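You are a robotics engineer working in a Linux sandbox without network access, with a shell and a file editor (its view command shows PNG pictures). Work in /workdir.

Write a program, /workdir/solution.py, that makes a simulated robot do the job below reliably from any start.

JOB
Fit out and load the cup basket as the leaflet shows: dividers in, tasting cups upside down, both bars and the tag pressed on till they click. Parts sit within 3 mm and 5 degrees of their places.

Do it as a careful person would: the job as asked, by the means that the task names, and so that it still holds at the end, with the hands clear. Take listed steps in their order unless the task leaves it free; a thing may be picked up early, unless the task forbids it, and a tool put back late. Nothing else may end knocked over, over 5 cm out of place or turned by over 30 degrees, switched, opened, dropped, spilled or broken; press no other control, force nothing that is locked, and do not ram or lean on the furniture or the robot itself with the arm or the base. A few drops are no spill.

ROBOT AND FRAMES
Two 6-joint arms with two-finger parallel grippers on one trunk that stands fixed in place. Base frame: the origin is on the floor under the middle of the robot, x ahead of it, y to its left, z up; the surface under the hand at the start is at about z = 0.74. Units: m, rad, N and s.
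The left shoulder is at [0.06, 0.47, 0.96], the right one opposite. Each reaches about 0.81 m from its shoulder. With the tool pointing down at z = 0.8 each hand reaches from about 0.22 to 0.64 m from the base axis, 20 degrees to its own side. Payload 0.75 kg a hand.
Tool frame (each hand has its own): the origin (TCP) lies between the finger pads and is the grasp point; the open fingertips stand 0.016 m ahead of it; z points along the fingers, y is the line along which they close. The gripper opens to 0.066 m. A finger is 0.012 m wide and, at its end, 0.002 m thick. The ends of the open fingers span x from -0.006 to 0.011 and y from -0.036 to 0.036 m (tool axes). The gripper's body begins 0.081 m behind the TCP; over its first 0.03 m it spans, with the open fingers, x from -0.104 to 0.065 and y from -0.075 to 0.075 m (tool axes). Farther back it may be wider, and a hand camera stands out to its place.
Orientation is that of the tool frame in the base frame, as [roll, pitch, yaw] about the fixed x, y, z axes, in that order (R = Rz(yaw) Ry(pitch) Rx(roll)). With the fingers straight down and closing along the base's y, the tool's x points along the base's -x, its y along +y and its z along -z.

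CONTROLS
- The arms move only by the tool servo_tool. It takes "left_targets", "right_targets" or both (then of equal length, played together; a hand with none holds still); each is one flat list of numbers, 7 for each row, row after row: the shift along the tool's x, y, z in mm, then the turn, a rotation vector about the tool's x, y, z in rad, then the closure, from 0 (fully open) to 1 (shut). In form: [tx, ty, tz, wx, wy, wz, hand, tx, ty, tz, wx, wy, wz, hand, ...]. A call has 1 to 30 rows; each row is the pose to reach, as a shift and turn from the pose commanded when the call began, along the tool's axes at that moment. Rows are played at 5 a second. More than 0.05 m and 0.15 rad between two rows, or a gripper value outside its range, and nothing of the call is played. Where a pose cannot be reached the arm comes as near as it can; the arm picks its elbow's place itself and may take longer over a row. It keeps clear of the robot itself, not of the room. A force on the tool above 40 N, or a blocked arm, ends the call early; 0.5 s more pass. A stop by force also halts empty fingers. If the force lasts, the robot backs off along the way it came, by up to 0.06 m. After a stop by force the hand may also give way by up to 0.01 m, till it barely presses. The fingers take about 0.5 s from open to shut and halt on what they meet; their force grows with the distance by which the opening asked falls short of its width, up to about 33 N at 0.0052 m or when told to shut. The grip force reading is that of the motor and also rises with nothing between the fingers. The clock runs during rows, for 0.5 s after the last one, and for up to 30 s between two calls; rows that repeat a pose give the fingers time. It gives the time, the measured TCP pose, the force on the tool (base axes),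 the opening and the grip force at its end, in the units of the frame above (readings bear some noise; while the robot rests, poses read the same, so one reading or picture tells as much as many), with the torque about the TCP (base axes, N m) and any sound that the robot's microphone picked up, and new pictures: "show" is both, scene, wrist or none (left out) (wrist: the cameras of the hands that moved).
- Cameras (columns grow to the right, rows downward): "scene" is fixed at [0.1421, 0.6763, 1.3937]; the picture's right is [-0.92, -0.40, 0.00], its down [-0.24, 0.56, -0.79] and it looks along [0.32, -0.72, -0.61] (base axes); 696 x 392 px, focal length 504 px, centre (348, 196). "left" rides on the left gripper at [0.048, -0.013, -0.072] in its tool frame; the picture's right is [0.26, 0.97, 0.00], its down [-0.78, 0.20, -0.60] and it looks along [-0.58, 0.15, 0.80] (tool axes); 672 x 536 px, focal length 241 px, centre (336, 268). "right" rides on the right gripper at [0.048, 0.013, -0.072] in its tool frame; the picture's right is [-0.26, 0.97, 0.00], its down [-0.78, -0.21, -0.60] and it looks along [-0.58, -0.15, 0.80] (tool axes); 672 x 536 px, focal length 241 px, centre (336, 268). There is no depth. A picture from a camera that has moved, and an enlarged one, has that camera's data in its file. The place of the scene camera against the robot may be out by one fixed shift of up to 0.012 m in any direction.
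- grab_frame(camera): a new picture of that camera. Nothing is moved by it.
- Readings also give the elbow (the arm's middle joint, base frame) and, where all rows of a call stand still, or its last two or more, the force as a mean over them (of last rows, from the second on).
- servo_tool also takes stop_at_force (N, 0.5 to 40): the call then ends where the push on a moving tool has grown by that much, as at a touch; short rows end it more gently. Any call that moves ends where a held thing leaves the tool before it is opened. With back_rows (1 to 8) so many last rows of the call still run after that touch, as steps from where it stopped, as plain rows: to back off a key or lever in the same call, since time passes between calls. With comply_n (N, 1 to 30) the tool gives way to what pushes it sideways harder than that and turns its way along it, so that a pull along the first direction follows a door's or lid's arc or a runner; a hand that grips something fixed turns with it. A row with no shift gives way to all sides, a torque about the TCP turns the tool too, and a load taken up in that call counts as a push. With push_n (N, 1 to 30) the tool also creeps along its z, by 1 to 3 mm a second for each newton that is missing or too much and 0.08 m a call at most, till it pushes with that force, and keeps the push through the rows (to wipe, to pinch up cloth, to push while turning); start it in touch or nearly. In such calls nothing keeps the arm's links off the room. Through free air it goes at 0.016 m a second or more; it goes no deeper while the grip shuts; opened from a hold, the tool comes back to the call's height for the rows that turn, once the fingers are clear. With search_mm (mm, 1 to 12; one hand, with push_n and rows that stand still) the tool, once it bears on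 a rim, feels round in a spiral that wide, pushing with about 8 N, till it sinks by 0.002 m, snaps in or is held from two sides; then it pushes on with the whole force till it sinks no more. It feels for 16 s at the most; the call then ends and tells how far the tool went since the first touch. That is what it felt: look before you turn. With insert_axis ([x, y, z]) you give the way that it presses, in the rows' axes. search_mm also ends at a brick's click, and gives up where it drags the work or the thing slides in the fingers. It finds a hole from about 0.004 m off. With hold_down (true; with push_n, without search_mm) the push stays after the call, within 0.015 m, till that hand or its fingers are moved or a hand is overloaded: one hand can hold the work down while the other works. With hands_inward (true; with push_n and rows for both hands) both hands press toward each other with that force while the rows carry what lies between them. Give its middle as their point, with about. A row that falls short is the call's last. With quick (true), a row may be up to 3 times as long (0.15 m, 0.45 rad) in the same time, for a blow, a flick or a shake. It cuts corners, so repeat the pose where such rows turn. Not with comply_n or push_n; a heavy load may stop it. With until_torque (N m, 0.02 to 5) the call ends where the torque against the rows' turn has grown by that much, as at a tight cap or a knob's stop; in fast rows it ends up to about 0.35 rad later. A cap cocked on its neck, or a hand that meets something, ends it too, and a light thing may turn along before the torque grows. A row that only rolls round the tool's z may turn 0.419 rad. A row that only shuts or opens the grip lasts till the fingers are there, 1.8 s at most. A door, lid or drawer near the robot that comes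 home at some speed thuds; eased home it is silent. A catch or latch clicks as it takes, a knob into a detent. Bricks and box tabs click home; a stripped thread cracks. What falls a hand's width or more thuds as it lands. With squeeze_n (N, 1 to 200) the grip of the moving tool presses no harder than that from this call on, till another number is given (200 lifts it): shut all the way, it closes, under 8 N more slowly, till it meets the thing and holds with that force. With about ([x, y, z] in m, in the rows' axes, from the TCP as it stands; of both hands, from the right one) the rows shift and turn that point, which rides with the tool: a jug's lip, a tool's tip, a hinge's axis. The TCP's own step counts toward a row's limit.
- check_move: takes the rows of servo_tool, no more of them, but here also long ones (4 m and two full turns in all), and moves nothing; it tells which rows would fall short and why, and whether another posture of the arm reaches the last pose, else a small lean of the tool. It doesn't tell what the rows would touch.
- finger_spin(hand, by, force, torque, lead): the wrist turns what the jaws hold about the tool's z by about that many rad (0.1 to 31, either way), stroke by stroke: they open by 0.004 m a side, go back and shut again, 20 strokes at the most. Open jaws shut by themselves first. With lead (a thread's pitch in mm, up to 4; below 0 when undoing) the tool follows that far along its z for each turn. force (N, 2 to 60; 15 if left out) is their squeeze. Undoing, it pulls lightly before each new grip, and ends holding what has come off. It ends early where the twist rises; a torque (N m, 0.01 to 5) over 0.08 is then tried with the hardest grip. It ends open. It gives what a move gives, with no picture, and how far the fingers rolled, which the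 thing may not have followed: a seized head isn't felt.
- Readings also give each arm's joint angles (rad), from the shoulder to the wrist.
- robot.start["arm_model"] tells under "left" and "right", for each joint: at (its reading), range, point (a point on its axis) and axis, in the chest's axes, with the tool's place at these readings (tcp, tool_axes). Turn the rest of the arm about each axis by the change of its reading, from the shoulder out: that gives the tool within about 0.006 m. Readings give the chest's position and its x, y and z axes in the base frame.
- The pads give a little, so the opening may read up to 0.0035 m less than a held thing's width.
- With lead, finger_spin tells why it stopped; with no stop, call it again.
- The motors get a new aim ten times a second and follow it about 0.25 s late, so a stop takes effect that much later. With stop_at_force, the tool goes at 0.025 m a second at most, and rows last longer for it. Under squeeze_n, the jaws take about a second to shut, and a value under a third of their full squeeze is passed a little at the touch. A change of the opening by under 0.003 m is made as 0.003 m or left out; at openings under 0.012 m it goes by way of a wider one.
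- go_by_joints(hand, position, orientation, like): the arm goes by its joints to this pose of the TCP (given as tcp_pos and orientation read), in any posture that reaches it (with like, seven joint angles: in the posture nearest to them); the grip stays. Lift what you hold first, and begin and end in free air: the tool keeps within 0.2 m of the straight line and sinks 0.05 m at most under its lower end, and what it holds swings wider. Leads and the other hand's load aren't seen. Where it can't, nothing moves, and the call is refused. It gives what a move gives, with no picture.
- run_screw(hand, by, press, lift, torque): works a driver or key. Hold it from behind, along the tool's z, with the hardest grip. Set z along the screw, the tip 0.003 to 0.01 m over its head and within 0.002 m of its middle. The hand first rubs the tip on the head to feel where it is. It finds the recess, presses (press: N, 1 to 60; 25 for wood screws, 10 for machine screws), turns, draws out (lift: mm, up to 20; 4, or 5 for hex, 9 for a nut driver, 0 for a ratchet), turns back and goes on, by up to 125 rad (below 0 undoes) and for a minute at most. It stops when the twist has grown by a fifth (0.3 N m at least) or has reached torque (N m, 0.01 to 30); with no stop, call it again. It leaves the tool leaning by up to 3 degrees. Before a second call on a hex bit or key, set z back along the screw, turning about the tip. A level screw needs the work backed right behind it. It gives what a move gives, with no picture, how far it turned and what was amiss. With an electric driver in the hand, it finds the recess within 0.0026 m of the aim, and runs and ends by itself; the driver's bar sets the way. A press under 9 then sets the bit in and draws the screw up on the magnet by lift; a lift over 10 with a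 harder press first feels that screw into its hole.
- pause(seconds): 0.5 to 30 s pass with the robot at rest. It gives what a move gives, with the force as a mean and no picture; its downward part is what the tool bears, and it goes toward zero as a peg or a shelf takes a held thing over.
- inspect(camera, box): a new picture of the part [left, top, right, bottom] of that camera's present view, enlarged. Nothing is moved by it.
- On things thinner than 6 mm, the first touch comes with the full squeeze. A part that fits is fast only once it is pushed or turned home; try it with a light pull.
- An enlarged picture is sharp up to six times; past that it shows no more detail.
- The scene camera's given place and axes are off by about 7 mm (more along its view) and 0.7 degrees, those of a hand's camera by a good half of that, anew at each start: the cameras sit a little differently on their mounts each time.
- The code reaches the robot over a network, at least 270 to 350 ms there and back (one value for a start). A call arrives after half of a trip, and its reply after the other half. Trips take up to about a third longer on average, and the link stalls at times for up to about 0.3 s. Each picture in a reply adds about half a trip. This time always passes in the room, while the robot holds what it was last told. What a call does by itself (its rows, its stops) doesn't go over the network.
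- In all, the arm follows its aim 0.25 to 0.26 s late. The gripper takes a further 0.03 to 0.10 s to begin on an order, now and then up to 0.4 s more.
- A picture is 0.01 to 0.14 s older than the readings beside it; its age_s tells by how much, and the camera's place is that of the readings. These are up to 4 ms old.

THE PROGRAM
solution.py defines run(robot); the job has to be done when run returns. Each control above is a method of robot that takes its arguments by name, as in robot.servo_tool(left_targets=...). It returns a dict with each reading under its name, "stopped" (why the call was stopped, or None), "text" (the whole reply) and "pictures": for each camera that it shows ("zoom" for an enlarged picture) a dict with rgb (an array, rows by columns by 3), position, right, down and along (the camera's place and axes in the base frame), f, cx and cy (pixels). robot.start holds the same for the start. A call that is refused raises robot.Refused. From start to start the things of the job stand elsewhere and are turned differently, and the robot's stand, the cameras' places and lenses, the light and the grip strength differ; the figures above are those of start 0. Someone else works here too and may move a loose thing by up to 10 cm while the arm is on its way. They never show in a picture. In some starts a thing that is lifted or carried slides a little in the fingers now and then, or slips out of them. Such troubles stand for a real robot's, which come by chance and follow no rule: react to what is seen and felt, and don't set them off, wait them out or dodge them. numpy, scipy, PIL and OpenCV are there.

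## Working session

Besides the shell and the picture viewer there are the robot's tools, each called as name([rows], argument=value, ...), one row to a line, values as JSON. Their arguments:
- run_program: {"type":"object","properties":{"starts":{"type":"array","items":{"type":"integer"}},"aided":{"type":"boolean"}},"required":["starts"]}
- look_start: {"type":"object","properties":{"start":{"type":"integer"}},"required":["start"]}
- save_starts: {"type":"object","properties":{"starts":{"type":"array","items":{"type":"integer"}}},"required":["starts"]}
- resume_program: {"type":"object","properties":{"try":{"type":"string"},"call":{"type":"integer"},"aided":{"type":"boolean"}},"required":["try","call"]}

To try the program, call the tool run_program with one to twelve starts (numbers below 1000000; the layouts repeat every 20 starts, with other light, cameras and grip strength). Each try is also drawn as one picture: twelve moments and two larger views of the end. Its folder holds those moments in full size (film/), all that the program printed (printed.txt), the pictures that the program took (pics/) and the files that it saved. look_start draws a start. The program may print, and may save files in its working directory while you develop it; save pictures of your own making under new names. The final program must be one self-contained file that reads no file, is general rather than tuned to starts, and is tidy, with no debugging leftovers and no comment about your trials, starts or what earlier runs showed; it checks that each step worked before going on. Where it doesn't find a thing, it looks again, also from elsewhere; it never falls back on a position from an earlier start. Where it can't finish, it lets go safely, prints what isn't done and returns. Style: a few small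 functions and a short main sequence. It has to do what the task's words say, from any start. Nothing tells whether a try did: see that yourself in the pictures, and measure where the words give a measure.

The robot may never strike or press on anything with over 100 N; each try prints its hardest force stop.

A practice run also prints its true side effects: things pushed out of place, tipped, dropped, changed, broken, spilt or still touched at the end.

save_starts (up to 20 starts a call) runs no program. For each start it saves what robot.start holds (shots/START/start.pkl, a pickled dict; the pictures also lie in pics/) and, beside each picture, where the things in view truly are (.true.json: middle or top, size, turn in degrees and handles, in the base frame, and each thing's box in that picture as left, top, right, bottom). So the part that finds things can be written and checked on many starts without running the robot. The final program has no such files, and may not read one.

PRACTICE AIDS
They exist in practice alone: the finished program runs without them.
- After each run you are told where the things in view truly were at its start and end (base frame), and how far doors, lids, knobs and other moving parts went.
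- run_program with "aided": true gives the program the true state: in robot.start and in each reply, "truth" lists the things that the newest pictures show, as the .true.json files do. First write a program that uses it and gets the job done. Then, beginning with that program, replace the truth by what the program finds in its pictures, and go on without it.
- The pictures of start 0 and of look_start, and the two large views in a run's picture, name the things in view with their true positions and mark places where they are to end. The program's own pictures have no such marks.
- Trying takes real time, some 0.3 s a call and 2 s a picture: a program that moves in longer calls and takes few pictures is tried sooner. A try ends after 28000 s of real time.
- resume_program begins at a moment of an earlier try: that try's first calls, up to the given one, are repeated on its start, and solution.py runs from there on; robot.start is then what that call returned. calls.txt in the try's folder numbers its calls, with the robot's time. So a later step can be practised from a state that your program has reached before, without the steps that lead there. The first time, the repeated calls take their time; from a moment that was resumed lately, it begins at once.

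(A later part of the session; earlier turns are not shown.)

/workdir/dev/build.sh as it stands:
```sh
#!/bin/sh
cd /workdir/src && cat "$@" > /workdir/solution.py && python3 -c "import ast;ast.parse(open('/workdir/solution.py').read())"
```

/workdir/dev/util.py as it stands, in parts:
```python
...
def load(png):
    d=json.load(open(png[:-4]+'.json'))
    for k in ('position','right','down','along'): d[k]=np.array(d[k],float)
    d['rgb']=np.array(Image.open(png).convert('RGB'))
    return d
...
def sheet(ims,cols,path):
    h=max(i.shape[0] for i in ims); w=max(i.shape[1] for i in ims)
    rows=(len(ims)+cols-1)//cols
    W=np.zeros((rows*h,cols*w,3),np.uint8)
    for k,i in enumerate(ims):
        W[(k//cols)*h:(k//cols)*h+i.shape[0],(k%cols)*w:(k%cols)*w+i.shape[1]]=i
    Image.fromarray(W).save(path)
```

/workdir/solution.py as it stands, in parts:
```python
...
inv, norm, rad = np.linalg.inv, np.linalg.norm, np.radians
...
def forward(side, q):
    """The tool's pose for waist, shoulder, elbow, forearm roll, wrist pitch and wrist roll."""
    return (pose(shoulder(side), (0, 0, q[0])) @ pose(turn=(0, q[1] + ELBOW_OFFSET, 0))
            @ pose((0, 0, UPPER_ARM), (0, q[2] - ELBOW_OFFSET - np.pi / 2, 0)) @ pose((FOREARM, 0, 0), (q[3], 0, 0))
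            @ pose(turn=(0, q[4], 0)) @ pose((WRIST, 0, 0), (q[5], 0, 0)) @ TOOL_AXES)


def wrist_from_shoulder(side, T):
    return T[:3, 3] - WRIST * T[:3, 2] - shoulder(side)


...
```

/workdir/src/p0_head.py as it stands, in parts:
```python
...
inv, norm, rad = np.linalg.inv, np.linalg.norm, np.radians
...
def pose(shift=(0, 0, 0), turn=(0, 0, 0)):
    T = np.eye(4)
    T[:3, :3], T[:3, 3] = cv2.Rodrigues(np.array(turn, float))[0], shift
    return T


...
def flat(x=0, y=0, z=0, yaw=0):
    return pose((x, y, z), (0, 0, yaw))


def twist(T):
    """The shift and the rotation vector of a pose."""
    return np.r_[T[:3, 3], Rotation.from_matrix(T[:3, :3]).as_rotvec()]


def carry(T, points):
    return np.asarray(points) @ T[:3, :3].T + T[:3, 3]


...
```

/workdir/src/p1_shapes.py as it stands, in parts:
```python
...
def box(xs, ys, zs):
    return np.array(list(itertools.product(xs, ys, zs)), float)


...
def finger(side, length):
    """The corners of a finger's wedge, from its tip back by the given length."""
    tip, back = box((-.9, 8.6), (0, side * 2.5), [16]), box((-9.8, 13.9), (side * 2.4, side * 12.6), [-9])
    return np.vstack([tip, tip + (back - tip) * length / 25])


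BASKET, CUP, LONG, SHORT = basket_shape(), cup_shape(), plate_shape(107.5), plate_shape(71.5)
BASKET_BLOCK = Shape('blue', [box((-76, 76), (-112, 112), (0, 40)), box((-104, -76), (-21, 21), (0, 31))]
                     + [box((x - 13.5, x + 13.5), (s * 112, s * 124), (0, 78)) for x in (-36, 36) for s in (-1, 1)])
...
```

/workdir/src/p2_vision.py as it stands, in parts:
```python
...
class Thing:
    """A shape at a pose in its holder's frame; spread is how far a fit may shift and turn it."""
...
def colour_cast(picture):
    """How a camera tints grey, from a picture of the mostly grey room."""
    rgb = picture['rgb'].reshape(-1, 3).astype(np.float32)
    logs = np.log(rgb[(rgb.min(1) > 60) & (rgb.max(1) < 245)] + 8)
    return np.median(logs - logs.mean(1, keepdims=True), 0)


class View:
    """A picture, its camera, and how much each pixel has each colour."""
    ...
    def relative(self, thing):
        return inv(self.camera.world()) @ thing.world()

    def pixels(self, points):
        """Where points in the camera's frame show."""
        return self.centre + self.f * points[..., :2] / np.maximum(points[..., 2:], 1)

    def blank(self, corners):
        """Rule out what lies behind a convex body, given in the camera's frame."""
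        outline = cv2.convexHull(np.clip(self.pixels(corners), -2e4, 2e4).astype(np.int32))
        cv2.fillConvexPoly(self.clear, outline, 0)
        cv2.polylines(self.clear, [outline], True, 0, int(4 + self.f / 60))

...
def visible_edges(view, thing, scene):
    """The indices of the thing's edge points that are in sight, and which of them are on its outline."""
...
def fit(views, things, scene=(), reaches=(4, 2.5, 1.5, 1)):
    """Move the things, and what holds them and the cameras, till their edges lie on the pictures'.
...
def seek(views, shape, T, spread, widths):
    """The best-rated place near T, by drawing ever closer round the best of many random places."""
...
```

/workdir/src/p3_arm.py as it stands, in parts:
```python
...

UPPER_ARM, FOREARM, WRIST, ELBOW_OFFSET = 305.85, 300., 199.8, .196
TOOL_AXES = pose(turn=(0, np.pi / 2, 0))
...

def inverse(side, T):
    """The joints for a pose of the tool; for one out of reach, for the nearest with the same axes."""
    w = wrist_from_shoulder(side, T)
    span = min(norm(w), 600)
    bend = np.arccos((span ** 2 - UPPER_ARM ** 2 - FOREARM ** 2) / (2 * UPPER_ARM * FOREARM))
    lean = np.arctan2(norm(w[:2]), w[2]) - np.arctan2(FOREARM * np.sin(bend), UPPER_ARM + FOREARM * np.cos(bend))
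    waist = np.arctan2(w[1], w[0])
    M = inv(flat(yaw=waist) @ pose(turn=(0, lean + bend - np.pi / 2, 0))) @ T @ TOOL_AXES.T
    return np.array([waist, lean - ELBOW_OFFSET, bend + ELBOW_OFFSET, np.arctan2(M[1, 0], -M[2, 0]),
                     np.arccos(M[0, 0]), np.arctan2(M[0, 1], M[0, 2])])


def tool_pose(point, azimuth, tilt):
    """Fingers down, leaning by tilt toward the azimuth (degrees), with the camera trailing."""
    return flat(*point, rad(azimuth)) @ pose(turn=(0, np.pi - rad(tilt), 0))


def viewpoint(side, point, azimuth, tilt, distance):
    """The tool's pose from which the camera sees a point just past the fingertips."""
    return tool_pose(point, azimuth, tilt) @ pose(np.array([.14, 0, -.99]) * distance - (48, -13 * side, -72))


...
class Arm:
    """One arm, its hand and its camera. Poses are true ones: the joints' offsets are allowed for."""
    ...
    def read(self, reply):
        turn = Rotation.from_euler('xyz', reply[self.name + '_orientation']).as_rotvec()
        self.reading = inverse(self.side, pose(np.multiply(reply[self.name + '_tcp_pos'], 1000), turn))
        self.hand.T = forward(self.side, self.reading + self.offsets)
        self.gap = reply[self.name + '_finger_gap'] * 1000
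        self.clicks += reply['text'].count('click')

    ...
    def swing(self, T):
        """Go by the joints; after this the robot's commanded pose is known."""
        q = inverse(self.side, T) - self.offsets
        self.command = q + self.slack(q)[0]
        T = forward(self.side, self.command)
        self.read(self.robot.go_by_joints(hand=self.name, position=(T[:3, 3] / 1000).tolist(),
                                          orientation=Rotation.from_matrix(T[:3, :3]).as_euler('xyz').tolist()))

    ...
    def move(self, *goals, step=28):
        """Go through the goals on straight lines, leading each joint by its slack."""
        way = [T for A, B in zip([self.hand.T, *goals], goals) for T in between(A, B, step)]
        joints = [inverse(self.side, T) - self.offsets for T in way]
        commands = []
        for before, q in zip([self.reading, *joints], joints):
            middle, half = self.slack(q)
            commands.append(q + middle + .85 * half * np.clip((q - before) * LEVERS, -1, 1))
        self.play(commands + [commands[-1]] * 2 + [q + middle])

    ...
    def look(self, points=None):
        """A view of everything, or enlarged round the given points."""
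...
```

```bash
cd /workdir && python3 - <<'EOF'
import solution as S, numpy as np, pickle
np.set_printoptions(suppress=True,linewidth=220,precision=1)
LOG,SET=pickle.load(open('runs/011_start10/cal.pkl','rb'))
for k,(h,q0,lead,mid,q) in enumerate(SET[:62]):
    s=1 if h=='left' else -1
    d=lambda q:np.linalg.norm(S.wrist_from_shoulder(s,S.forward(s,q)))
    print(k,h[0],'span cmd %.1f %.1f meas %.1f'%(d(lead),d(mid),d(q)),'lead-q',(lead-q)*1000,'mid-q',(mid-q)*1000,'moved',(q-q0)*1000)
EOF
head -c 1500 runs/011_start10/calls.txt | tr '\n' ';'
```

```text
0 l span cmd 502.3 501.0 meas 499.8 lead-q [ -7.9  -9.9 -14.9  -3.6  -8.2   3.1] mid-q [ -4.9 -20.9  -7.3  -0.2  -5.6  -1.1] moved [-282.7  628.5 -653.5  -23.4 -322.5   70.8]
1 l span cmd 600.8 600.5 meas 600.0 lead-q [  5.3  -2.6 -18.6  -5.8  -1.7   2.6] mid-q [  2.3 -15.6 -11.   -2.4  -4.2  -1.6] moved [ 209.   704.7 -923.4 -416.1  432.9 1068.8]
2 l span cmd 600.5 600.5 meas 600.0 lead-q [  6.   -2.9 -11.   -7.4  -7.6   0.3] mid-q [  2.9 -16.6 -11.   -3.8  -4.9   0.3] moved [-0.6  1.   0.   1.4  0.6 -1.9]
3 l span cmd 600.5 600.5 meas 600.0 lead-q [  6.5  -7.6 -11.   -6.8  -8.2  -2. ] mid-q [  2.5 -25.1 -11.   -2.2  -4.7  -2. ] moved [ 0.4  8.5  0.  -1.7 -0.1  2.3]
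4 l span cmd 600.5 600.5 meas 600.0 lead-q [  7.3 -46.2 -11.   -8.6   0.1  -0.8] mid-q [  2.4 -32.5 -11.   -3.    4.3   3.7] moved [ 0.1  7.3  0.   0.9 -9.  -5.7]
5 l span cmd 600.5 600.5 meas 600.0 lead-q [  6.4 -29.5 -11.  -10.4   2.7   1.3] mid-q [  0.7 -12.  -11.   -3.8  -0.   -3.2] moved [  1.7 -20.5   0.    0.8   4.3   6.9]
6 l span cmd 600.5 600.5 meas 600.0 lead-q [  6.6  -3.3 -11.   -9.2  -5.7  -4.5] mid-q [  0.2 -20.5 -11.   -1.6  -5.7  -1.3] moved [ 0.5  8.6  0.  -2.2  5.7 -1.9]
7 l span cmd 600.5 600.5 meas 600.0 lead-q [  0.8 -13.4 -11.  -11.7  -6.4  -2.9] mid-q [  0.8 -34.4 -11.   -3.1  -2.9  -2.9] moved [-0.6 13.9  0.   1.5 -2.8  1.6]
8 l span cmd 524.0 525.2 meas 527.4 lead-q [  6.  -49.   22.3  -7.3 -15.5   2.1] mid-q [  3.1 -37.4  14.7  -8.9 -13.    6.3] moved [  33.9 -512.4  751.3  -20.9 -462.  -236. ]
9 l span cmd 523.9 525.2 meas 526.3 lead-q [  6.2 -44.1  15.7 -11.8 -11.5   9.9] mid-q [  3.1 -31.8   7.6  -8.2  -8.8   5.4] moved [-0.  -5.6  7.1 -0.7 -4.2  0.9]
10 l span cmd 523.6 525.2 meas 526.3 lead-q [  5.5 -45.7  18.   -6.2 -10.3  11.3] mid-q [  1.5 -30.    7.6  -1.6  -6.9   5.5] moved [ 1.6 -1.8 -0.1 -6.6 -1.9 -0.1]
11 l span cmd 523.2 525.2 meas 526.0 lead-q [  5.3 -45.5  18.5  -7.4 -19.5   6. ] mid-q [  0.4 -26.3   5.9  -1.8 -15.3  -1. ] moved [ 1.1 -3.7  1.7  0.2  8.5  6.6]
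12 l span cmd 522.9 525.2 meas 525.8 lead-q [  5.8 -47.6  19.2  -9.2 -11.    2.6] mid-q [  0.4 -25.1   4.3  -2.6  -6.    2.6] moved [-0.  -1.3  1.6  0.8 -9.3 -3.6]
13 l span cmd 522.5 525.2 meas 525.4 lead-q [  6.1 -45.2  18.8 -11.  -16.3   6.8] mid-q [  0.3 -19.3   1.7  -3.4 -10.6   0.8] moved [ 0.1 -5.8  2.6  0.8  4.5  1.7]
14 l span cmd 522.2 525.2 meas 524.8 lead-q [  6.8 -17.7  16.7 -12.4 -13.2   5.3] mid-q [  0.7 -30.   -2.6  -3.8  -6.7   5.3] moved [-0.4 10.8  4.4  0.4 -3.9 -4.5]
15 l span cmd 600.8 600.5 meas 600.0 lead-q [ -3.1  -2.  -18.6   3.1  -6.4  -9.2] mid-q [ -0.1 -14.8 -11.   -0.3  -9.   -4.9] moved [-258.2  450.2 -768.6  437.9  529.2 -759.6]
16 l span cmd 600.5 600.5 meas 600.0 lead-q [  0.1 -23.4 -11.    2.5  -1.9  -5.9] mid-q [  0.1 -37.  -11.    2.5   0.8  -1.4] moved [-0.2 22.2  0.  -2.8 -9.7 -3.5]
17 l span cmd 600.5 600.5 meas 600.0 lead-q [  0.2 -50.  -11.    4.3   5.1  -1.3] mid-q [  0.2 -36.4 -11.    0.7   2.4  -1.3] moved [-0.1 -0.6  0.   1.8 -1.6 -0.2]
18 l span cmd 600.5 600.5 meas 600.0 lead-q [ -0.6 -51.  -11.    3.9   5.7  -5.1] mid-q [ -0.6 -33.6 -11.    3.9   2.2  -5.1] moved [ 0.8 -2.8  0.  -3.1  0.2  3.8]
19 l span cmd 600.5 600.5 meas 600.0 lead-q [ -2.9 -30.1 -11.    2.2   1.6  -4.3] mid-q [  0.2  -8.9 -11.   -2.1  -2.6   1.5] moved [ -0.9 -24.7   0.    6.    4.8  -6.5]
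20 l span cmd 600.5 600.5 meas 600.0 lead-q [ -0.2  -5.5 -11.   -0.7  -3.8  -1.2] mid-q [ -0.2 -15.3 -11.    2.9  -1.9  -1.2] moved [ 0.4  6.4  0.  -5.  -0.7  2.6]
21 l span cmd 600.5 600.5 meas 600.0 lead-q [ -0.1 -13.8 -11.    1.3  -0.3   0.6] mid-q [ -0.1 -27.3 -11.   -2.   -0.3   0.6] moved [-0.  12.   0.   5.  -1.6 -1.8]
22 l span cmd 578.7 578.8 meas 583.9 lead-q [ -5.2 -43.5  60.8  10.2 -42.8 -24.1] mid-q [ -2.2 -56.1  59.7   6.8 -40.2 -19.9] moved [-184.6 -120.4  261.6  335.9 -311.9 -834.6]
23 l span cmd 578.1 578.8 meas 583.6 lead-q [ -5.1 -68.5  63.5   7.8 -38.9 -20.6] mid-q [ -2.  -55.2  55.4   4.2 -36.2 -16.1] moved [-0.3 -0.9  4.2  2.6 -4.  -3.8]
24 l span cmd 577.9 578.8 meas 582.5 lead-q [ -6.  -66.1  53.1  11.9 -30.3 -20.1] mid-q [ -2.  -49.1  42.8   7.3 -26.9 -14.3] moved [ 0.  -6.1 12.7 -3.1 -9.3 -1.7]
25 l span cmd 577.7 578.8 meas 583.0 lead-q [ -7.1 -68.8  61.3  11.  -34.5 -19.3] mid-q [ -2.2 -48.1  48.7   5.4 -30.3 -12.3] moved [ 0.2 -1.  -5.9  1.9  3.4 -2. ]
26 l span cmd 577.5 578.8 meas 583.1 lead-q [ -7.8 -72.2  64.7  12.1 -36.7 -20.9] mid-q [ -2.  -47.8  49.8   5.5 -31.7 -12.7] moved [-0.1 -0.3 -1.1 -0.1  1.4  0.3]
27 l span cmd 577.3 578.8 meas 583.2 lead-q [ -8.3 -75.8  67.7  13.9 -37.7 -22.4] mid-q [ -1.7 -47.7  50.6   6.3 -32.  -12.9] moved [-0.3 -0.1 -0.8 -0.8  0.3  0.2]
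28 l span cmd 577.1 578.8 meas 582.6 lead-q [ -8.8 -73.1  63.2  10.9 -34.7 -17.5] mid-q [ -1.3 -41.3  43.8   2.3 -28.3  -6.7] moved [-0.4 -6.4  6.7  4.  -3.7 -6.1]
29 l span cmd 600.8 600.5 meas 600.0 lead-q [ -8.1  -3.4 -18.6   8.5   3.7  -2.5] mid-q [ -5.1 -16.5 -11.    5.1   1.1   1.7] moved [ -92.4  260.  -277.4  233.9  130.6 -440.5]
30 l span cmd 600.5 600.5 meas 600.0 lead-q [ -8.4 -16.6 -11.    9.2   2.9  -5.7] mid-q [ -5.3 -30.5 -11.    5.6   0.2 -10.2] moved [ 0.2 14.   0.  -0.5  0.9 12. ]
31 l span cmd 600.5 600.5 meas 600.0 lead-q [ -8.9 -36.  -11.    9.7   5.6  -9.5] mid-q [ -4.9 -22.2 -11.    5.1   2.2  -5. ] moved [-0.4 -8.4  0.   0.5 -1.9 -5.2]
32 l span cmd 600.5 600.5 meas 600.0 lead-q [ -9.3 -11.9 -11.    9.5   1.1  -6.1] mid-q [ -4.4 -22.  -11.    3.9  -3.1  -0.4] moved [-0.5 -0.2  0.   1.2  5.3 -4.7]
33 l span cmd 600.5 600.5 meas 600.0 lead-q [-10.1  -6.5 -11.   12.3  -1.6  -3.4] mid-q [ -4.3 -19.9 -11.    5.7   1.1  -3.4] moved [-0.1 -2.   0.  -1.8 -4.2  3. ]
34 l span cmd 600.5 600.5 meas 600.0 lead-q [-10.1  -4.6 -11.   15.    5.6 -10.6] mid-q [ -3.4 -21.9 -11.    7.4   2.2  -4.4] moved [-0.9  2.   0.  -1.7 -1.1  1.1]
35 l span cmd 600.5 600.5 meas 600.0 lead-q [-11.1  -6.6 -11.    9.3   7.1  -7.8] mid-q [ -3.6 -27.3 -11.    0.7   2.9  -0.4] moved [ 0.2  5.4  0.   6.8 -0.8 -4.1]
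36 l span cmd 571.0 570.3 meas 575.4 lead-q [  4.2 -49.2  44.9  -5.4 -30.7   8.3] mid-q [  1.3 -61.9  52.6  -2.  -33.2   4. ] moved [ 296.7 -186.6  358.1 -645.2 -416.8 1341.7]
37 l span cmd 569.4 570.3 meas 574.9 lead-q [  5.  -76.1  55.  -11.5 -32.6  10.4] mid-q [  1.9 -62.7  46.9  -7.9 -29.9   5.9] moved [-0.6  0.7  5.7  6.  -3.3 -1.8]
38 l span cmd 569.2 570.3 meas 574.2 lead-q [  6.3 -76.2  50.2 -15.2 -27.4  14.3] mid-q [  2.3 -59.1  39.8 -10.6 -24.    8.5] moved [-0.5 -3.6  7.1  2.7 -6.  -2.6]
39 l span cmd 569.0 570.3 meas 574.4 lead-q [  6.3 -78.9  54.1  -8.8 -37.1  11.3] mid-q [  1.4 -58.1  41.5  -3.2 -32.9   4.3] moved [ 0.9 -1.  -1.7 -7.5  8.9  4.2]
40 l span cmd 568.7 570.3 meas 575.3 lead-q [  7.1 -80.   66.1 -12.1 -44.9  13. ] mid-q [  1.3 -55.4  51.3  -5.5 -40.    4.8] moved [ 0.1 -2.7 -9.8  2.3  7.1 -0.4]
41 l span cmd 568.5 570.3 meas 574.8 lead-q [  8.3 -78.3  62.9 -11.  -40.8  11.6] mid-q [  1.7 -50.   45.8  -3.4 -35.1   2.1] moved [-0.3 -5.4  5.5 -2.1 -4.9  2.7]
42 l span cmd 568.3 570.3 meas 574.6 lead-q [  9.3 -81.3  63.3 -15.  -40.1  12. ] mid-q [  1.8 -49.2  44.   -6.4 -33.6   1.3] moved [-0.1 -0.8  1.8  3.  -1.5  0.8]
43 l span cmd 600.8 600.5 meas 600.0 lead-q [  9.1 -10.8 -18.6 -16.4   4.7   5.6] mid-q [  6.1 -23.9 -11.  -13.    2.2   1.4] moved [ 170.4  220.4 -366.8 -408.2  303.5  826.3]
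44 l span cmd 600.5 600.5 meas 600.0 lead-q [  9.2 -21.2 -11.  -11.2   3.6   2. ] mid-q [  6.1 -35.1 -11.   -7.6   0.9   2. ] moved [ 0.  11.1  0.  -5.4  1.2 -0.6]
45 l span cmd 600.5 600.5 meas 600.0 lead-q [  9.7 -48.7 -11.  -10.5   1.4   5.8] mid-q [  5.7 -34.8 -11.   -5.9  -2.1   1.3] moved [ 0.4 -0.3  0.  -1.7  3.   0.7]
46 l span cmd 600.5 600.5 meas 600.0 lead-q [ 11.  -52.9 -11.  -15.6  -0.1   3.6] mid-q [  6.1 -35.1 -11.  -10.    2.6   3.6] moved [-0.4  0.3  0.   4.1 -4.7 -2.4]
47 l span cmd 600.5 600.5 meas 600.0 lead-q [  8.1 -37.3 -11.  -17.4   1.6  11.2] mid-q [  2.3 -15.6 -11.  -10.8  -1.1   5.4] moved [  3.9 -19.5   0.    0.8   3.7  -1.8]
48 l span cmd 600.5 600.5 meas 600.0 lead-q [  8.5 -14.5 -11.  -13.7  -0.   10.6] mid-q [  1.8 -24.6 -11.   -6.1  -0.    3.6] moved [ 0.5  9.   0.  -4.7 -1.1  1.9]
49 l span cmd 600.5 600.5 meas 600.0 lead-q [  9.1 -12.7 -11.  -13.    3.9   9.1] mid-q [  1.6 -23.6 -11.   -4.4   3.9   0.8] moved [ 0.2 -0.9  0.  -1.7 -4.   2.7]
50 l span cmd 564.2 563.4 meas 570.4 lead-q [ -2.2 -78.   57.9  -5.6 -31.4  -1.5] mid-q [  0.8 -66.1  65.5  -9.  -34.    2.7] moved [-195.8 -497.7  409.6  495.4   12.  -973.1]
51 l span cmd 562.5 563.4 meas 569.8 lead-q [  3.9 -75.6  67.6 -10.2 -28.8   6.4] mid-q [  0.7 -63.   59.5  -6.6 -26.1   1.9] moved [ 0.1 -3.1  6.  -2.3 -7.9  0.8]
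52 l span cmd 562.2 563.4 meas 569.5 lead-q [  4.4 -74.6  67.1  -8.4 -30.5   7.6] mid-q [  0.6 -58.4  56.8  -3.8 -27.1   1.8] moved [ 0.1 -4.6  2.7 -2.8  1.   0.1]
53 l span cmd 562.0 563.4 meas 569.3 lead-q [  5.4 -76.   67.3  -9.5 -29.2   9.2] mid-q [  1.  -56.4  54.7  -3.9 -25.    2.2] moved [-0.4 -2.1  2.1  0.1 -2.  -0.4]
54 l span cmd 561.7 563.4 meas 568.5 lead-q [  6.9 -73.8  62.  -14.7 -31.   11.4] mid-q [  1.6 -50.6  47.1  -8.1 -26.1   3.1] moved [-0.6 -5.7  7.6  4.2  1.  -0.9]
55 l span cmd 561.5 563.4 meas 568.7 lead-q [  7.  -75.1  66.2 -13.1 -38.   13. ] mid-q [  0.8 -48.5  49.1  -5.5 -32.3   3.5] moved [ 0.8 -2.1 -2.  -2.5  6.2 -0.3]
56 l span cmd 561.2 563.4 meas 568.4 lead-q [  7.9 -74.5  65.3 -10.9 -34.9  13.3] mid-q [  0.9 -44.3  46.   -2.3 -28.4   2.6] moved [-0.1 -4.2  3.1 -3.3 -3.8  0.9]
57 l span cmd 571.0 571.1 meas 576.4 lead-q [ 10.  -68.8  56.    0.  -20.3  17.8] mid-q [  7.1 -57.1  54.9  -3.4 -22.8  13.5] moved [ 272.   -22.9  -81.3   18.   539.  1137.5]
58 l span cmd 599.5 599.2 meas 600.0 lead-q [  1.2 -19.8  11.4 -10.7   0.5  -0.6] mid-q [  4.2 -32.   19.   -7.3  -2.    3.6] moved [-302.1  208.2 -347.9 -111.9   -6.4 -501.1]
59 l span cmd 472.8 474.3 meas 479.0 lead-q [  0.3 -49.1  32.7  -4.  -10.3   1. ] mid-q [ -0.3 -39.   25.1  -3.2 -12.8   5.3] moved [  -40.3  -678.2  1040.1   111.7  -209.  -1411.2]
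60 l span cmd 360.6 362.5 meas 365.1 lead-q [ 26.5 -32.7  18.7  -9.3  -4.9  28.3] mid-q [ 23.5 -24.3  11.   -5.9  -2.4  24. ] moved [ 348.9 -434.1  529.7    3.7 -188.3  702.9]
61 r span cmd 572.8 572.0 meas 571.3 lead-q [  6.3 -10.5 -15.   -4.1  -8.6  -3.4] mid-q [  3.3 -22.5  -7.4  -2.8 -11.1   0.8] moved [  470.6   963.7 -1182.1   -58.6  -113.5   129.8]
1 2.0 s go_by_joints;2 3.9 s go_by_joints;3 7.2 s servo_tool;4 7.5 s grab_frame;5 11.9 s servo_tool;6 13.6 s servo_tool;7 15.2 s servo_tool;8 16.8 s servo_tool;9 18.5 s servo_tool;10 20.1 s servo_tool;11 21.7 s servo_tool;12 21.9 s inspect;13 25.3 s servo_tool;14 26.9 s servo_tool;15 28.8 s servo_tool;16 30.4 s servo_tool;17 32.0 s servo_tool;18 33.6 s servo_tool;19 35.2 s servo_tool;20 35.5 s inspect;21 38.8 s servo_tool;22 40.5 s servo_tool;23 42.1 s servo_tool;24 44.0 s servo_tool;25 45.6 s servo_tool;26 47.2 s servo_tool;27 48.8 s servo_tool;28 49.1 s inspect;29 52.5 s servo_tool;30 54.2 s servo_tool;31 55.9 s servo_tool;32 57.5 s servo_tool;33 59.0 s servo_tool;34 60.7 s servo_tool;35 62.3 s servo_tool;36 62.6 s inspect;37 65.6 s servo_tool;38 67.3 s servo_tool;39 69.1 s servo_tool;40 70.7 s servo_tool;41 72.3 s servo_tool;42 73.9 s servo_tool;43 75.5 s servo_tool;44 75.8 s inspect;45 79.8 s servo_tool;46 81.4 s servo_tool;47 83.0 s servo_tool;48 84.6 s servo_tool;49 86.2 s servo_tool;50 87.8 s servo_tool;51 89.4 s servo_tool;52 89.7 s inspect;53 93.1 s servo_tool;54 94.7 s servo_tool;55 96.3 s servo_tool;56 97.3 s servo_tool;57 99.0 s servo_tool;58 100.6 s servo_tool;59 102.2 s servo_tool;60 102.5 s inspect;61 106.1 s servo_tool;62 107.7 s servo_tool;63 109.3 s servo_tool;64 110.9 s servo_tool;65 112.6 s servo_tool;66 114.2 s servo_tool;67 115.8 s servo_tool;68 116.1 s inspect;69 120.3 s servo_tool;70 120.5 s grab_frame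;71 123.8 s servo_tool;72 124.1 s grab_frame;73 128
```

```bash
cd /workdir/src && python3 - <<'EOF'
s=open('p3_arm.py').read()
s=s.replace('''def inverse(side, T):
    """The joints for a pose of the tool; for one out of reach, for the nearest with the same axes."""
    w = wrist_from_shoulder(side, T)
    span = min(norm(w), 600)
''','''def within_reach(side, T):
    """The pose itself or, where it is too far out, the nearest one with the same axes."""
    w = wrist_from_shoulder(side, T)
    return pose(w * min(0, REACH / norm(w) - 1)) @ T


def inverse(side, T):
    w = wrist_from_shoulder(side, T)
    span = min(norm(w), UPPER_ARM + FOREARM - .01)
''')
s=s.replace("UPPER_ARM, FOREARM, WRIST, ELBOW_OFFSET = 305.85, 300., 199.8, .196","UPPER_ARM, FOREARM, WRIST, ELBOW_OFFSET, REACH = 305.85, 300., 199.8, .196, 598")
s=s.replace("joints = [inverse(self.side, T) - self.offsets for T in way]","joints = [inverse(self.side, within_reach(self.side, T)) - self.offsets for T in way]")
open('p3_arm.py','w').write(s)
EOF
cat > x_noise.py <<'EOF'
import pickle
np.set_printoptions(suppress=True,linewidth=200,precision=1)
def run(robot):
    a=Arm(robot,'left'); b=Arm(robot,'right'); b.swing(tool_pose((300,-380,1030),20,5)); OUT={}
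    def send(cmds,**kw):
        o=inv(forward(1,a.command)); r=robot.servo_tool(left_targets=[float(v) for q in cmds for v in (*twist(o@forward(1,q)),0)],**kw); a.command=cmds[-1]; a.read(r); return r
    d=np.array([2,2,2,4,4,4])/1000
    for name in('1row','3rows','jump1','jump4','joints','force','6ramp','tiny'):
        a.swing(tool_pose((480,90,880),-50,25)); q=a.command.copy(); send([q+4*d]); q=q+8*d; send([q]); E=[]
        for k in range(14):
            q0=q; q=q+d*(.3 if name=='tiny' else 1); j=np.array([0,-.014,0,0,0,0])
            if name in('1row','tiny'): r=send([q])
            if name=='3rows': r=send([q]*3)
            if name=='jump1': send([q0+j]); r=send([q])
            if name=='jump4': r=send([q]*3+[q+j])
            if name=='force': r=send([q],stop_at_force=30.)
            if name=='6ramp': r=send([q0+d*(i+1)/6 for i in range(6)])
            if name=='joints':
                T=forward(1,q); r=robot.go_by_joints(hand='left',position=(T[:3,3]/1000).tolist(),orientation=Rotation.from_matrix(T[:3,:3]).as_euler('xyz').tolist()); a.read(r); a.command=q
            E.append(np.r_[(q-a.reading)*1000,(forward(1,q)-a.hand.T)[:3,3],twist(forward(1,q)@inv(a.hand.T))[3:]*1000])
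        E=np.array(E); OUT[name]=E; print(name,'mean',E[2:].mean(0),'\n   sd',np.round(E[2:].std(0),2).tolist())
    pickle.dump(OUT,open('noise.pkl','wb'))
EOF
/workdir/dev/build.sh p0_head.py p1_shapes.py p2_vision.py p3_arm.py x_noise.py
```

```text
(no output)
```

run_program(starts=[10])

```text
start 10: the program ran to its end; ended at 183 s after 151 calls; force stops 0; side effects: none; picture: runs/012_start10/film.png
truly, at the start (base frame, m): 
truly, at the end (base frame, m): 
1row mean [  5.2  -8.9  -2.    4.4  -2.2   2.6   3.7   1.4   5.6  -4.5 -13.3   0.9] 
   sd [1.32, 1.58, 2.7, 4.53, 1.98, 4.27, 0.8, 0.66, 1.01, 3.8, 3.12, 3.35]
3rows mean [  5.7  -9.7  -1.4   2.9  -1.6   3.7   3.6   1.6   5.8  -5.1 -12.3   1. ] 
   sd [1.08, 1.4, 2.19, 4.34, 2.51, 4.19, 0.51, 0.52, 1.03, 3.11, 2.77, 2.59]
jump1 mean [  6.2  -7.   -5.6   1.    0.7   4.9   4.1   1.2   5.6  -5.7 -10.9   1.1] 
   sd [1.01, 2.28, 1.57, 2.86, 2.35, 1.99, 0.47, 0.33, 1.32, 2.62, 3.2, 0.73]
jump4 mean [  6.1  -8.6  -3.8  -1.4  -4.6   5.3   4.3   0.5   6.3 -10.5 -13.6   1.8] 
   sd [0.97, 1.71, 2.04, 1.73, 3.4, 2.16, 0.65, 0.59, 0.85, 2.23, 3.02, 1.81]
joints mean [  6.   -9.3  -4.2   2.8  -1.2   4.9   4.3   1.3   6.6  -6.2 -14.1   0.2] 
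   sd [1.23, 1.61, 1.88, 3.59, 3.29, 3.59, 0.78, 0.55, 1.32, 3.73, 3.99, 1.93]
force mean [  6.6  -9.5  -2.1   1.2  -0.2   5.4   3.7   1.8   5.9  -5.4 -11.    0.9] 
   sd [1.12, 1.36, 1.91, 2.87, 2.67, 4.25, 0.69, 0.27, 0.95, 2.24, 3.2, 2.79]
6ramp mean [  6.4  -9.   -4.9   0.2  -0.8   6.3   4.3   1.    6.6  -7.7 -12.9   0.4] 
   sd [0.77, 1.72, 1.3, 3.51, 2.84, 3.12, 0.58, 0.4, 0.93, 2.95, 3.28, 2.44]
tiny mean [  5.4 -13.7  -6.2   1.3  -1.8   5.9   4.8   0.2   9.8 -11.4 -19.   -0.6] 
   sd [0.76, 1.46, 1.31, 2.09, 4.17, 2.68, 0.58, 0.4, 0.7, 2.22, 3.06, 1.78]
```

```bash
cd /workdir/src && cat > x_noise.py <<'EOF'
import pickle
np.set_printoptions(suppress=True,linewidth=200,precision=1)
def run(robot):
    a=Arm(robot,'left'); b=Arm(robot,'right'); b.swing(tool_pose((300,-380,1030),20,5)); OUT=[]
    def send(cmds,**kw):
        o=inv(forward(1,a.command)); r=robot.servo_tool(left_targets=[float(v) for q in cmds for v in (*twist(o@forward(1,q)),0)],**kw); a.command=cmds[-1]; a.read(r); return r
    d=np.array([2,2,2,4,4,4])/1000; B=flat(612,14,745,.05)
    a.swing(viewpoint(1,(600,14,760),-50,30,240)); q=a.command.copy(); send([q+4*d]); q=q+8*d; send([q]); C=None
    for k in range(24):
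        if k<16: q=q+d*(1 if k<10 else .25)
        r=send([q])
        v=a.look(carry(B,box((-115,90),(-135,135),(0,70))))
        T=seek([v],BASKET_BLOCK,B,(12,12,12,.06,.06,.08),(8,6,5,4,3,3,2,2)) if k==0 else bb.T
        bb=Thing(BASKET,T,(5,5,5,.03,.03,.03)); s1=fit([v],[bb],(),(4,3,2,2,1.5,1,1,.7))
        OUT.append((q,a.reading,a.camera.T,v.relative(bb),s1[0],r['left_joint angles']))
    pickle.dump(OUT,open('noise.pkl','wb'))
EOF
/workdir/dev/build.sh p0_head.py p1_shapes.py p2_vision.py p3_arm.py x_noise.py
```

```text
(no output)
```

run_program(starts=[10])

```text
start 10: the program ran to its end; ended at 48 s after 52 calls; force stops 0; side effects: none; picture: runs/013_start10/film.png
truly, at the start (base frame, m): 
truly, at the end (base frame, m):
```

```bash
cd /workdir && python3 - <<'EOF'
from solution import *
np.set_printoptions(suppress=True,linewidth=220,precision=1)
O=pickle.load(open('runs/013_start10/noise.pkl','rb'))
W=np.mean([twist(forward(1,r)@M@C) for q,r,M,C,s,j in O],0); W=pose(W[:3],W[3:])
for q,r,M,C,s,j in O:
    qt=inverse(1,W@inv(C)@inv(M)); jr=np.array(j)[[0,1,3,4,5,6]]*[-1,1,1,-1,1,-1]
    print(round(s,2),'cmd-read',(q-r)*1000,'cmd-true',(q-qt)*1000,'read-true',(r-qt)*1000,'jr-read',(jr-r)*1000)
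EOF
```

```text
0.83 cmd-read [  6.6 -11.   -0.3  -7.4  -1.7   7.1] cmd-true [  4.8 -12.    2.3 -10.1  -1.5   7.9] read-true [-1.8 -0.9  2.6 -2.7  0.2  0.8] jr-read [-0.3  1.6 -2.9 -0.3  1.9  1.4]
0.82 cmd-read [  6.9 -10.2  -7.7  -2.6   4.4   7.8] cmd-true [  5.7 -11.7  -4.1  -6.6  -1.5  10.5] read-true [-1.2 -1.5  3.6 -4.  -5.9  2.7] jr-read [-0.   0.4 -2.2  0.5  3.9  0.1]
0.82 cmd-read [ 6.3 -9.8 -4.8  1.7 -2.7 10.5] cmd-true [  5.7 -10.9  -2.4  -2.3  -2.6  11.6] read-true [-0.6 -1.1  2.4 -4.   0.1  1.1] jr-read [-0.6  0.8 -1.3  0.8  1.9  0.8]
0.81 cmd-read [ 7.3 -9.9 -8.1 -3.   4.1 13.4] cmd-true [ 6.  -9.2 -8.1 -4.   4.9 13.6] read-true [-1.3  0.6 -0.  -1.   0.8  0.2] jr-read [ 0.4  0.7  0.4 -0.9  0.7  2.7]
0.82 cmd-read [  3.8  -7.5 -10.    5.7   1.5  -1.2] cmd-true [  3.7  -7.5 -10.    4.    1.5   0.5] read-true [-0.2  0.  -0.  -1.8  0.   1.6] jr-read [-0.1  1.1 -1.5  0.8  1.   0.1]
0.81 cmd-read [  5.9  -6.2 -10.    2.    5.5   2.5] cmd-true [  5.5  -8.4 -10.8   0.7   3.2   2.8] read-true [-0.4 -2.2 -0.8 -1.3 -2.3  0.4] jr-read [ 0.   0.5 -2.6  0.1  3.1 -0.2]
0.82 cmd-read [  6.9  -7.6 -11.   -2.1   4.    3.6] cmd-true [ 6.1 -8.  -9.3 -3.   1.8  3.9] read-true [-0.7 -0.5  1.7 -0.8 -2.2  0.3] jr-read [ 1.   2.  -3.5 -0.1  2.5 -0.1]
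0.81 cmd-read [  5.8  -8.5 -11.7   2.    3.2   2.8] cmd-true [  4.7  -8.7 -11.3   1.6   3.7   2.7] read-true [-1.1 -0.2  0.4 -0.3  0.5 -0.1] jr-read [ 0.9  1.1 -1.3  0.   0.8  0.1]
0.81 cmd-read [ 5.1 -7.  -9.9  7.3  2.2  3.2] cmd-true [ 5.4 -7.1 -9.9  6.2  3.4  4.3] read-true [ 0.3 -0.1 -0.1 -1.1  1.2  1.1] jr-read [ 0.2  0.6 -1.4  1.3  1.7 -1.5]
0.82 cmd-read [ 7.6 -9.1 -7.7 -3.1  3.4  8.6] cmd-true [  7.2 -10.9  -8.2  -2.3   0.6   7.4] read-true [-0.4 -1.8 -0.5  0.8 -2.9 -1.2] jr-read [ 0.7 -0.5 -1.2 -1.   2.  -0.1]
0.82 cmd-read [  6.9 -11.6  -6.3  -1.9   0.1   7.9] cmd-true [  6.8 -11.2  -8.1  -0.7   1.5   6.6] read-true [-0.2  0.4 -1.9  1.3  1.4 -1.2] jr-read [-0.5  0.6 -0.3 -0.8 -0.4  0.2]
0.83 cmd-read [  6.4 -11.2 -10.8  -0.6   5.2   7.4] cmd-true [  6.6 -10.9 -10.5   0.3   4.6   6.6] read-true [ 0.1  0.2  0.3  0.9 -0.6 -0.7] jr-read [ 0.5  0.5 -1.3 -0.5  1.7  0.7]
0.81 cmd-read [  6.7 -11.5 -12.8  -0.   -3.3   9.2] cmd-true [  6.8 -12.3 -10.3   2.   -6.8   7.1] read-true [ 0.1 -0.9  2.5  2.1 -3.5 -2.1] jr-read [ 0.3  1.6 -1.9 -0.9  3.2  1.5]
0.81 cmd-read [  7.1 -12.  -10.6   0.   -4.9  10.6] cmd-true [  7.  -12.4  -9.    3.   -6.    8.1] read-true [-0.2 -0.3  1.5  2.9 -1.1 -2.6] jr-read [ 0.2  0.6 -2.1 -1.9  1.7  2.9]
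0.81 cmd-read [  5.6 -13.7  -7.9   1.8  -6.    7.3] cmd-true [  6.  -13.1  -8.6   4.2  -4.7   6.9] read-true [ 0.3  0.6 -0.7  2.4  1.3 -0.4] jr-read [-0.8 -0.6  0.1 -1.1 -0.5  0.6]
0.82 cmd-read [  5.6 -13.7  -6.8   1.9  -4.8   8.4] cmd-true [  6.2 -13.   -7.9   2.9  -3.2   7.6] read-true [ 0.6  0.8 -1.1  1.   1.6 -0.7] jr-read [-1.3 -1.1  0.7  0.  -0.2  0.7]
0.82 cmd-read [  4.8 -13.7  -7.5   2.3  -4.1   7.3] cmd-true [  5.9 -13.2  -8.4   2.8  -3.    7.5] read-true [ 1.1  0.5 -0.8  0.5  1.2  0.1] jr-read [-0.1  0.9 -0.1  0.4  0.4 -0.4]
0.83 cmd-read [  4.4 -13.9  -8.2   2.5  -3.3   6.8] cmd-true [  5.6 -13.5  -8.5   2.8  -3.    7.3] read-true [ 1.2  0.4 -0.4  0.2  0.3  0.6] jr-read [-0.5  0.7 -0.7  2.6  1.2 -0.9]
0.82 cmd-read [  4.3 -15.   -6.4   1.6  -5.9   7.2] cmd-true [  5.4 -13.9  -8.6   2.4  -2.9   7.2] read-true [ 1.1  1.1 -2.2  0.8  3.   0.1] jr-read [-0.6 -0.4  1.1  1.7 -1.4 -0.5]
0.81 cmd-read [  4.5 -15.6  -6.4   1.6  -5.3   7.3] cmd-true [  5.2 -14.2  -8.5   2.3  -3.    7.3] read-true [ 0.7  1.4 -2.2  0.7  2.3 -0. ] jr-read [-0.4 -0.9  1.1  1.6 -0.8 -0.4]
0.82 cmd-read [  4.2 -15.9  -6.4   1.7  -5.    7. ] cmd-true [  4.9 -14.5  -8.5   2.4  -3.2   7. ] read-true [ 0.7  1.4 -2.1  0.7  1.8  0.1] jr-read [-0.7 -1.3  1.   1.8 -0.4 -0.7]
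0.82 cmd-read [  3.9 -15.5  -7.4   1.9  -4.3   6.5] cmd-true [  4.8 -14.7  -8.7   2.2  -2.9   6.9] read-true [ 0.9  0.9 -1.3  0.4  1.4  0.3] jr-read [-1.  -0.9  0.   1.9  0.2 -1.2]
0.82 cmd-read [  3.6 -15.9  -7.5   2.   -4.    6.2] cmd-true [  4.6 -15.   -8.4   2.1  -3.2   6.9] read-true [ 0.9  0.8 -0.9  0.1  0.7  0.7] jr-read [-1.2  0.7 -0.   2.1  0.6 -1.5]
0.82 cmd-read [  4.  -15.1  -8.8   0.3  -4.    7.4] cmd-true [  4.4 -15.1  -8.6   2.2  -3.2   6.6] read-true [ 0.4 -0.1  0.2  1.9  0.8 -0.8] jr-read [ 1.1  1.5 -1.3  0.4  0.5 -0.3]
```

```bash
cd /workdir
cat > dev/an5.py <<'EOF'
import sys; sys.path.insert(0,'/workdir')
from solution import *
np.set_printoptions(suppress=True,linewidth=220,precision=2)
def grav(s,q):
    # potential of point masses: elbow, wrist, hand com
    def U(q):
        T=forward(s,q); w=T[:3,3]-199.8*T[:3,2]
        return 1.2*(305.85*np.cos(q[1]+.196))+0.7*w[2]+0.8*carry(T,[-15,0,-110])[2]
    return np.array([(U(q+1e-5*e)-U(q))/1e-5 for e in np.eye(6)])*9.81/1000
for st in(1,3,10,12,15):
    LOG,SET=pickle.load(open(f'/workdir/runs/011_start{st}/cal.pkl','rb'))
    O=[(1 if h=='left' else -1,q,M,C) for h,q,M,C,s in LOG if s>.65]
    O=[o for o in O if norm(wrist_from_shoulder(o[0],forward(o[0],o[1])))<599.9]
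    G=[grav(o[0],o[1]) for o in O]
    for use in(0,1):
        def f(x):
            W=flat(x[0],x[1],x[2],x[3]/57.3); out=[]
            for (s,q,M,C),g in zip(O,G):
                p=x[4:22] if s>0 else x[22:]
                T=forward(s,q+rad(p[:6])-use*g*rad(p[12:18]))@pose(p[6:9],rad(p[9:12]))@M@C; e=twist(inv(W)@T); out+=[*e[:3]/.7,*e[3:]/.002]
            pr=[1,1,1,3,3,3,.7,.7,1,.3,.3,.3,1,.3,.3,2,2,2]
            return np.r_[out,x[4:]/np.tile(pr,2)]
        o=least_squares(f,[550,50,740,0]+[0]*36); x=o.x; R=o.fun[:6*len(O)].reshape(-1,6)*[.7,.7,.7,.115,.115,.115]
        print(st,len(O),'basket',x[:4],'rms',R.std(0)); print('   L',x[4:22]); print('   R',x[22:])
        if use==0 and R.std(0)[:3].max()>1:
            for o_,r,g in zip(O,R,G): print('     ',o_[0],o_[1],r,g[3:])
EOF
python3 dev/an5.py
```

```text
1 11 basket [565.87 114.47 742.92  -0.02] rms [0.5  0.32 0.16 0.06 0.08 0.06]
   L [ 1.7  -0.18  0.09 -5.69 -0.54 -1.98 -0.06  0.1   0.8  -0.06 -0.02 -0.02  0.   -0.    0.    0.    0.   -0.  ]
   R [ 0.8   0.19  0.16 -3.48  0.57 -0.22  0.13 -0.04  0.07 -0.02  0.06 -0.    0.    0.    0.    0.    0.    0.  ]
1 11 basket [565.15 113.27 744.67  -0.2 ] rms [0.43 0.25 0.15 0.05 0.07 0.06]
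   L [ 1.57 -0.32 -0.31 -5.68 -0.44 -1.96  0.12  0.21  0.2  -0.04  0.21 -0.02  0.    0.01  0.07 -0.55 -0.45  0.01]
   R [ 0.81 -0.01  0.15 -3.44  0.73 -0.04  0.07 -0.03  0.05  0.09  0.01 -0.    0.   -0.02  0.06  0.4  -0.06 -0.  ]
3 11 basket [514.94 170.24 743.1   -0.06] rms [0.37 0.29 0.31 0.06 0.06 0.03]
   L [-0.7   0.07  0.07  1.83 -0.31 -1.02 -0.29 -0.23  0.39 -0.27 -0.23 -0.01 -0.    0.   -0.    0.    0.    0.  ]
   R [ 1.64  0.34 -0.33 -3.76 -0.44 -4.39 -0.04  0.04 -0.08  0.39  0.19 -0.04  0.    0.    0.    0.    0.    0.  ]
3 11 basket [515.13 170.05 743.4   -0.1 ] rms [0.32 0.33 0.32 0.07 0.06 0.03]
   L [-0.7   0.08 -0.09  1.84 -0.29 -0.99 -0.29 -0.18  0.3  -0.25 -0.18 -0.01 -0.    0.    0.02 -0.15 -0.08  0.  ]
   R [ 1.66  0.04 -0.15 -3.86 -0.04 -4.29 -0.04  0.06 -0.19  0.32  0.18 -0.04  0.    0.03 -0.04  0.1  -0.86 -0.01]
10 9 basket [616.68  25.74 744.07   0.36] rms [0.17 0.19 0.3  0.04 0.05 0.03]
   L [-0.12  0.17 -0.2   1.85  0.74  2.7  -0.12 -0.07  0.1  -0.4   0.08  0.03 -0.    0.    0.    0.    0.   -0.  ]
   R [ 0.14  0.2  -0.55  1.1  -0.98  3.17 -0.14  0.04  0.21  0.22  0.09  0.03  0.    0.    0.    0.    0.    0.  ]
10 9 basket [617.01  25.25 744.17   0.33] rms [0.16 0.16 0.27 0.04 0.05 0.03]
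   L [-0.13  0.36 -0.14  1.86  0.63  2.72 -0.13 -0.07  0.03 -0.38  0.13  0.03  0.   -0.01 -0.05 -0.17  0.3  -0.01]
   R [ 0.1   0.18 -0.11  1.05 -1.18  3.19 -0.14  0.05  0.22  0.18  0.08  0.03 -0.    0.   -0.09  0.02  0.58 -0.  ]
12 16 basket [513.01  19.62 743.66   0.41] rms [0.47 0.35 0.32 0.09 0.06 0.04]
   L [ 2.89 -0.18 -0.16 -7.25  1.79  1.34  0.07  0.21  0.3   0.18  0.14  0.01  0.   -0.   -0.    0.   -0.    0.  ]
   R [ 0.19  0.09 -0.05 -0.65  0.65 -1.35 -0.01 -0.45 -0.25 -0.31  0.22 -0.01  0.    0.    0.    0.    0.    0.  ]
12 16 basket [512.46  19.01 744.01   0.35] rms [0.49 0.33 0.32 0.08 0.06 0.04]
   L [ 2.82 -0.24 -0.46 -7.25  1.77  1.32 -0.09  0.19  0.09  0.17  0.13  0.01  0.    0.    0.07  0.01  0.11  0.01]
   R [ 0.2  -0.38 -0.06 -0.66  0.65 -1.29  0.13 -0.45 -0.12 -0.29  0.22 -0.01  0.    0.03  0.05  0.04 -0.09 -0.01]
15 9 basket [614.48  62.65 742.84  -0.55] rms [0.47 0.24 0.31 0.04 0.09 0.04]
   L [-0.03  0.03 -0.02 -1.86 -1.24  0.97 -0.29  0.07  0.18 -0.2   0.14  0.01  0.    0.   -0.    0.    0.   -0.  ]
   R [-1.51 -0.15  0.34  1.66  2.02 -3.83 -0.07 -0.04  0.01 -0.23  0.22 -0.04  0.    0.    0.    0.    0.    0.  ]
15 9 basket [612.66  61.98 743.3   -0.63] rms [0.44 0.24 0.28 0.04 0.08 0.04]
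   L [-0.15 -0.33 -0.02 -1.87 -1.17  0.93 -0.24 -0.02  0.14 -0.22  0.1   0.01  0.    0.01  0.06  0.17 -0.27  0.01]
   R [-1.42  0.05  0.29  1.65  1.89 -3.67 -0.1  -0.    0.08 -0.18  0.05 -0.04 -0.   -0.06  0.13  0.57  0.32  0.  ]
```

```bash
cd /workdir
cat > dev/cal11.py <<'EOF'
import sys; sys.path.insert(0,'/workdir/dev')
for f in('p0_head','p1_shapes','p2_vision','p3_arm'): exec(open(f'/workdir/src/{f}.py').read())
from util import load,sheet,pickle,glob
import time
np.set_printoptions(suppress=True,linewidth=220,precision=2)
def overlay(v,things,scene=(),col=(255,0,0)):
    im=(255*((v.image**2-.01).clip(0,1))**.8).astype(np.uint8)
    for t in things:
        i,o=visible_edges(v,t,scene)
        for u,w in np.round(v.pixels(carry(v.relative(t),t.shape.points[i]))).astype(int): im[w,u]=col
    return im
def views11(st):
    LOG,SET=pickle.load(open(f'/workdir/runs/011_start{st}/cal.pkl','rb'))
    O=[(1 if h=='left' else -1,q,M,C) for h,q,M,C,s in LOG if s>.65]
    O=[o for o in O if norm(wrist_from_shoulder(o[0],forward(o[0],o[1])))<599.9]
    cam=lambda x,s,q,M:(lambda p:forward(s,q+rad(p[:6]))@pose(p[6:9],rad(p[9:12]))@M)(x[4:16] if s>0 else x[16:])
    def f(x):
        W=flat(x[0],x[1],x[2],x[3]/57.3)
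        return np.r_[np.ravel([twist(inv(W)@cam(x,s,q,M)@C)/[.7,.7,.7,.002,.002,.002] for s,q,M,C in O]),x[4:]/np.tile([2,.3,.3,4,2,3,.5,.5,.7,.3,.3,.3],2)]
    x=least_squares(f,[550,50,740,0]+[0]*24).x
    fs=[f for f in sorted(glob.glob(f'/workdir/runs/011_start{st}/pics/*.png')) if '/000_' not in f]; V=[]
    for f,(h,q,M,C,sc) in zip(fs,LOG):
        if C is not None: continue
        s=1 if h=='left' else -1; v=View(load(f),Thing(None,cam(x,s,q,M)),colour_cast(load(f'/workdir/runs/011_start{st}/pics/000_{h}.png')))
        for k in(-1,1): v.blank(carry(inv(M),finger(k,70)+(0,33*k,0)))
        V.append(v)
    return V,flat(x[0],x[1],x[2],x[3]/57.3)
if __name__=='__main__':
    out=[]
    for st in(1,10):
        V,B=views11(st); out+=[cv2.resize(overlay(v,[Thing(BASKET_BLOCK,B)])[:400],(448,267),interpolation=cv2.INTER_AREA) for v in V]
    sheet(out,3,'/workdir/tmp/a.png')
EOF
cd dev && python3 cal11.py
```

```text
(no output)
```

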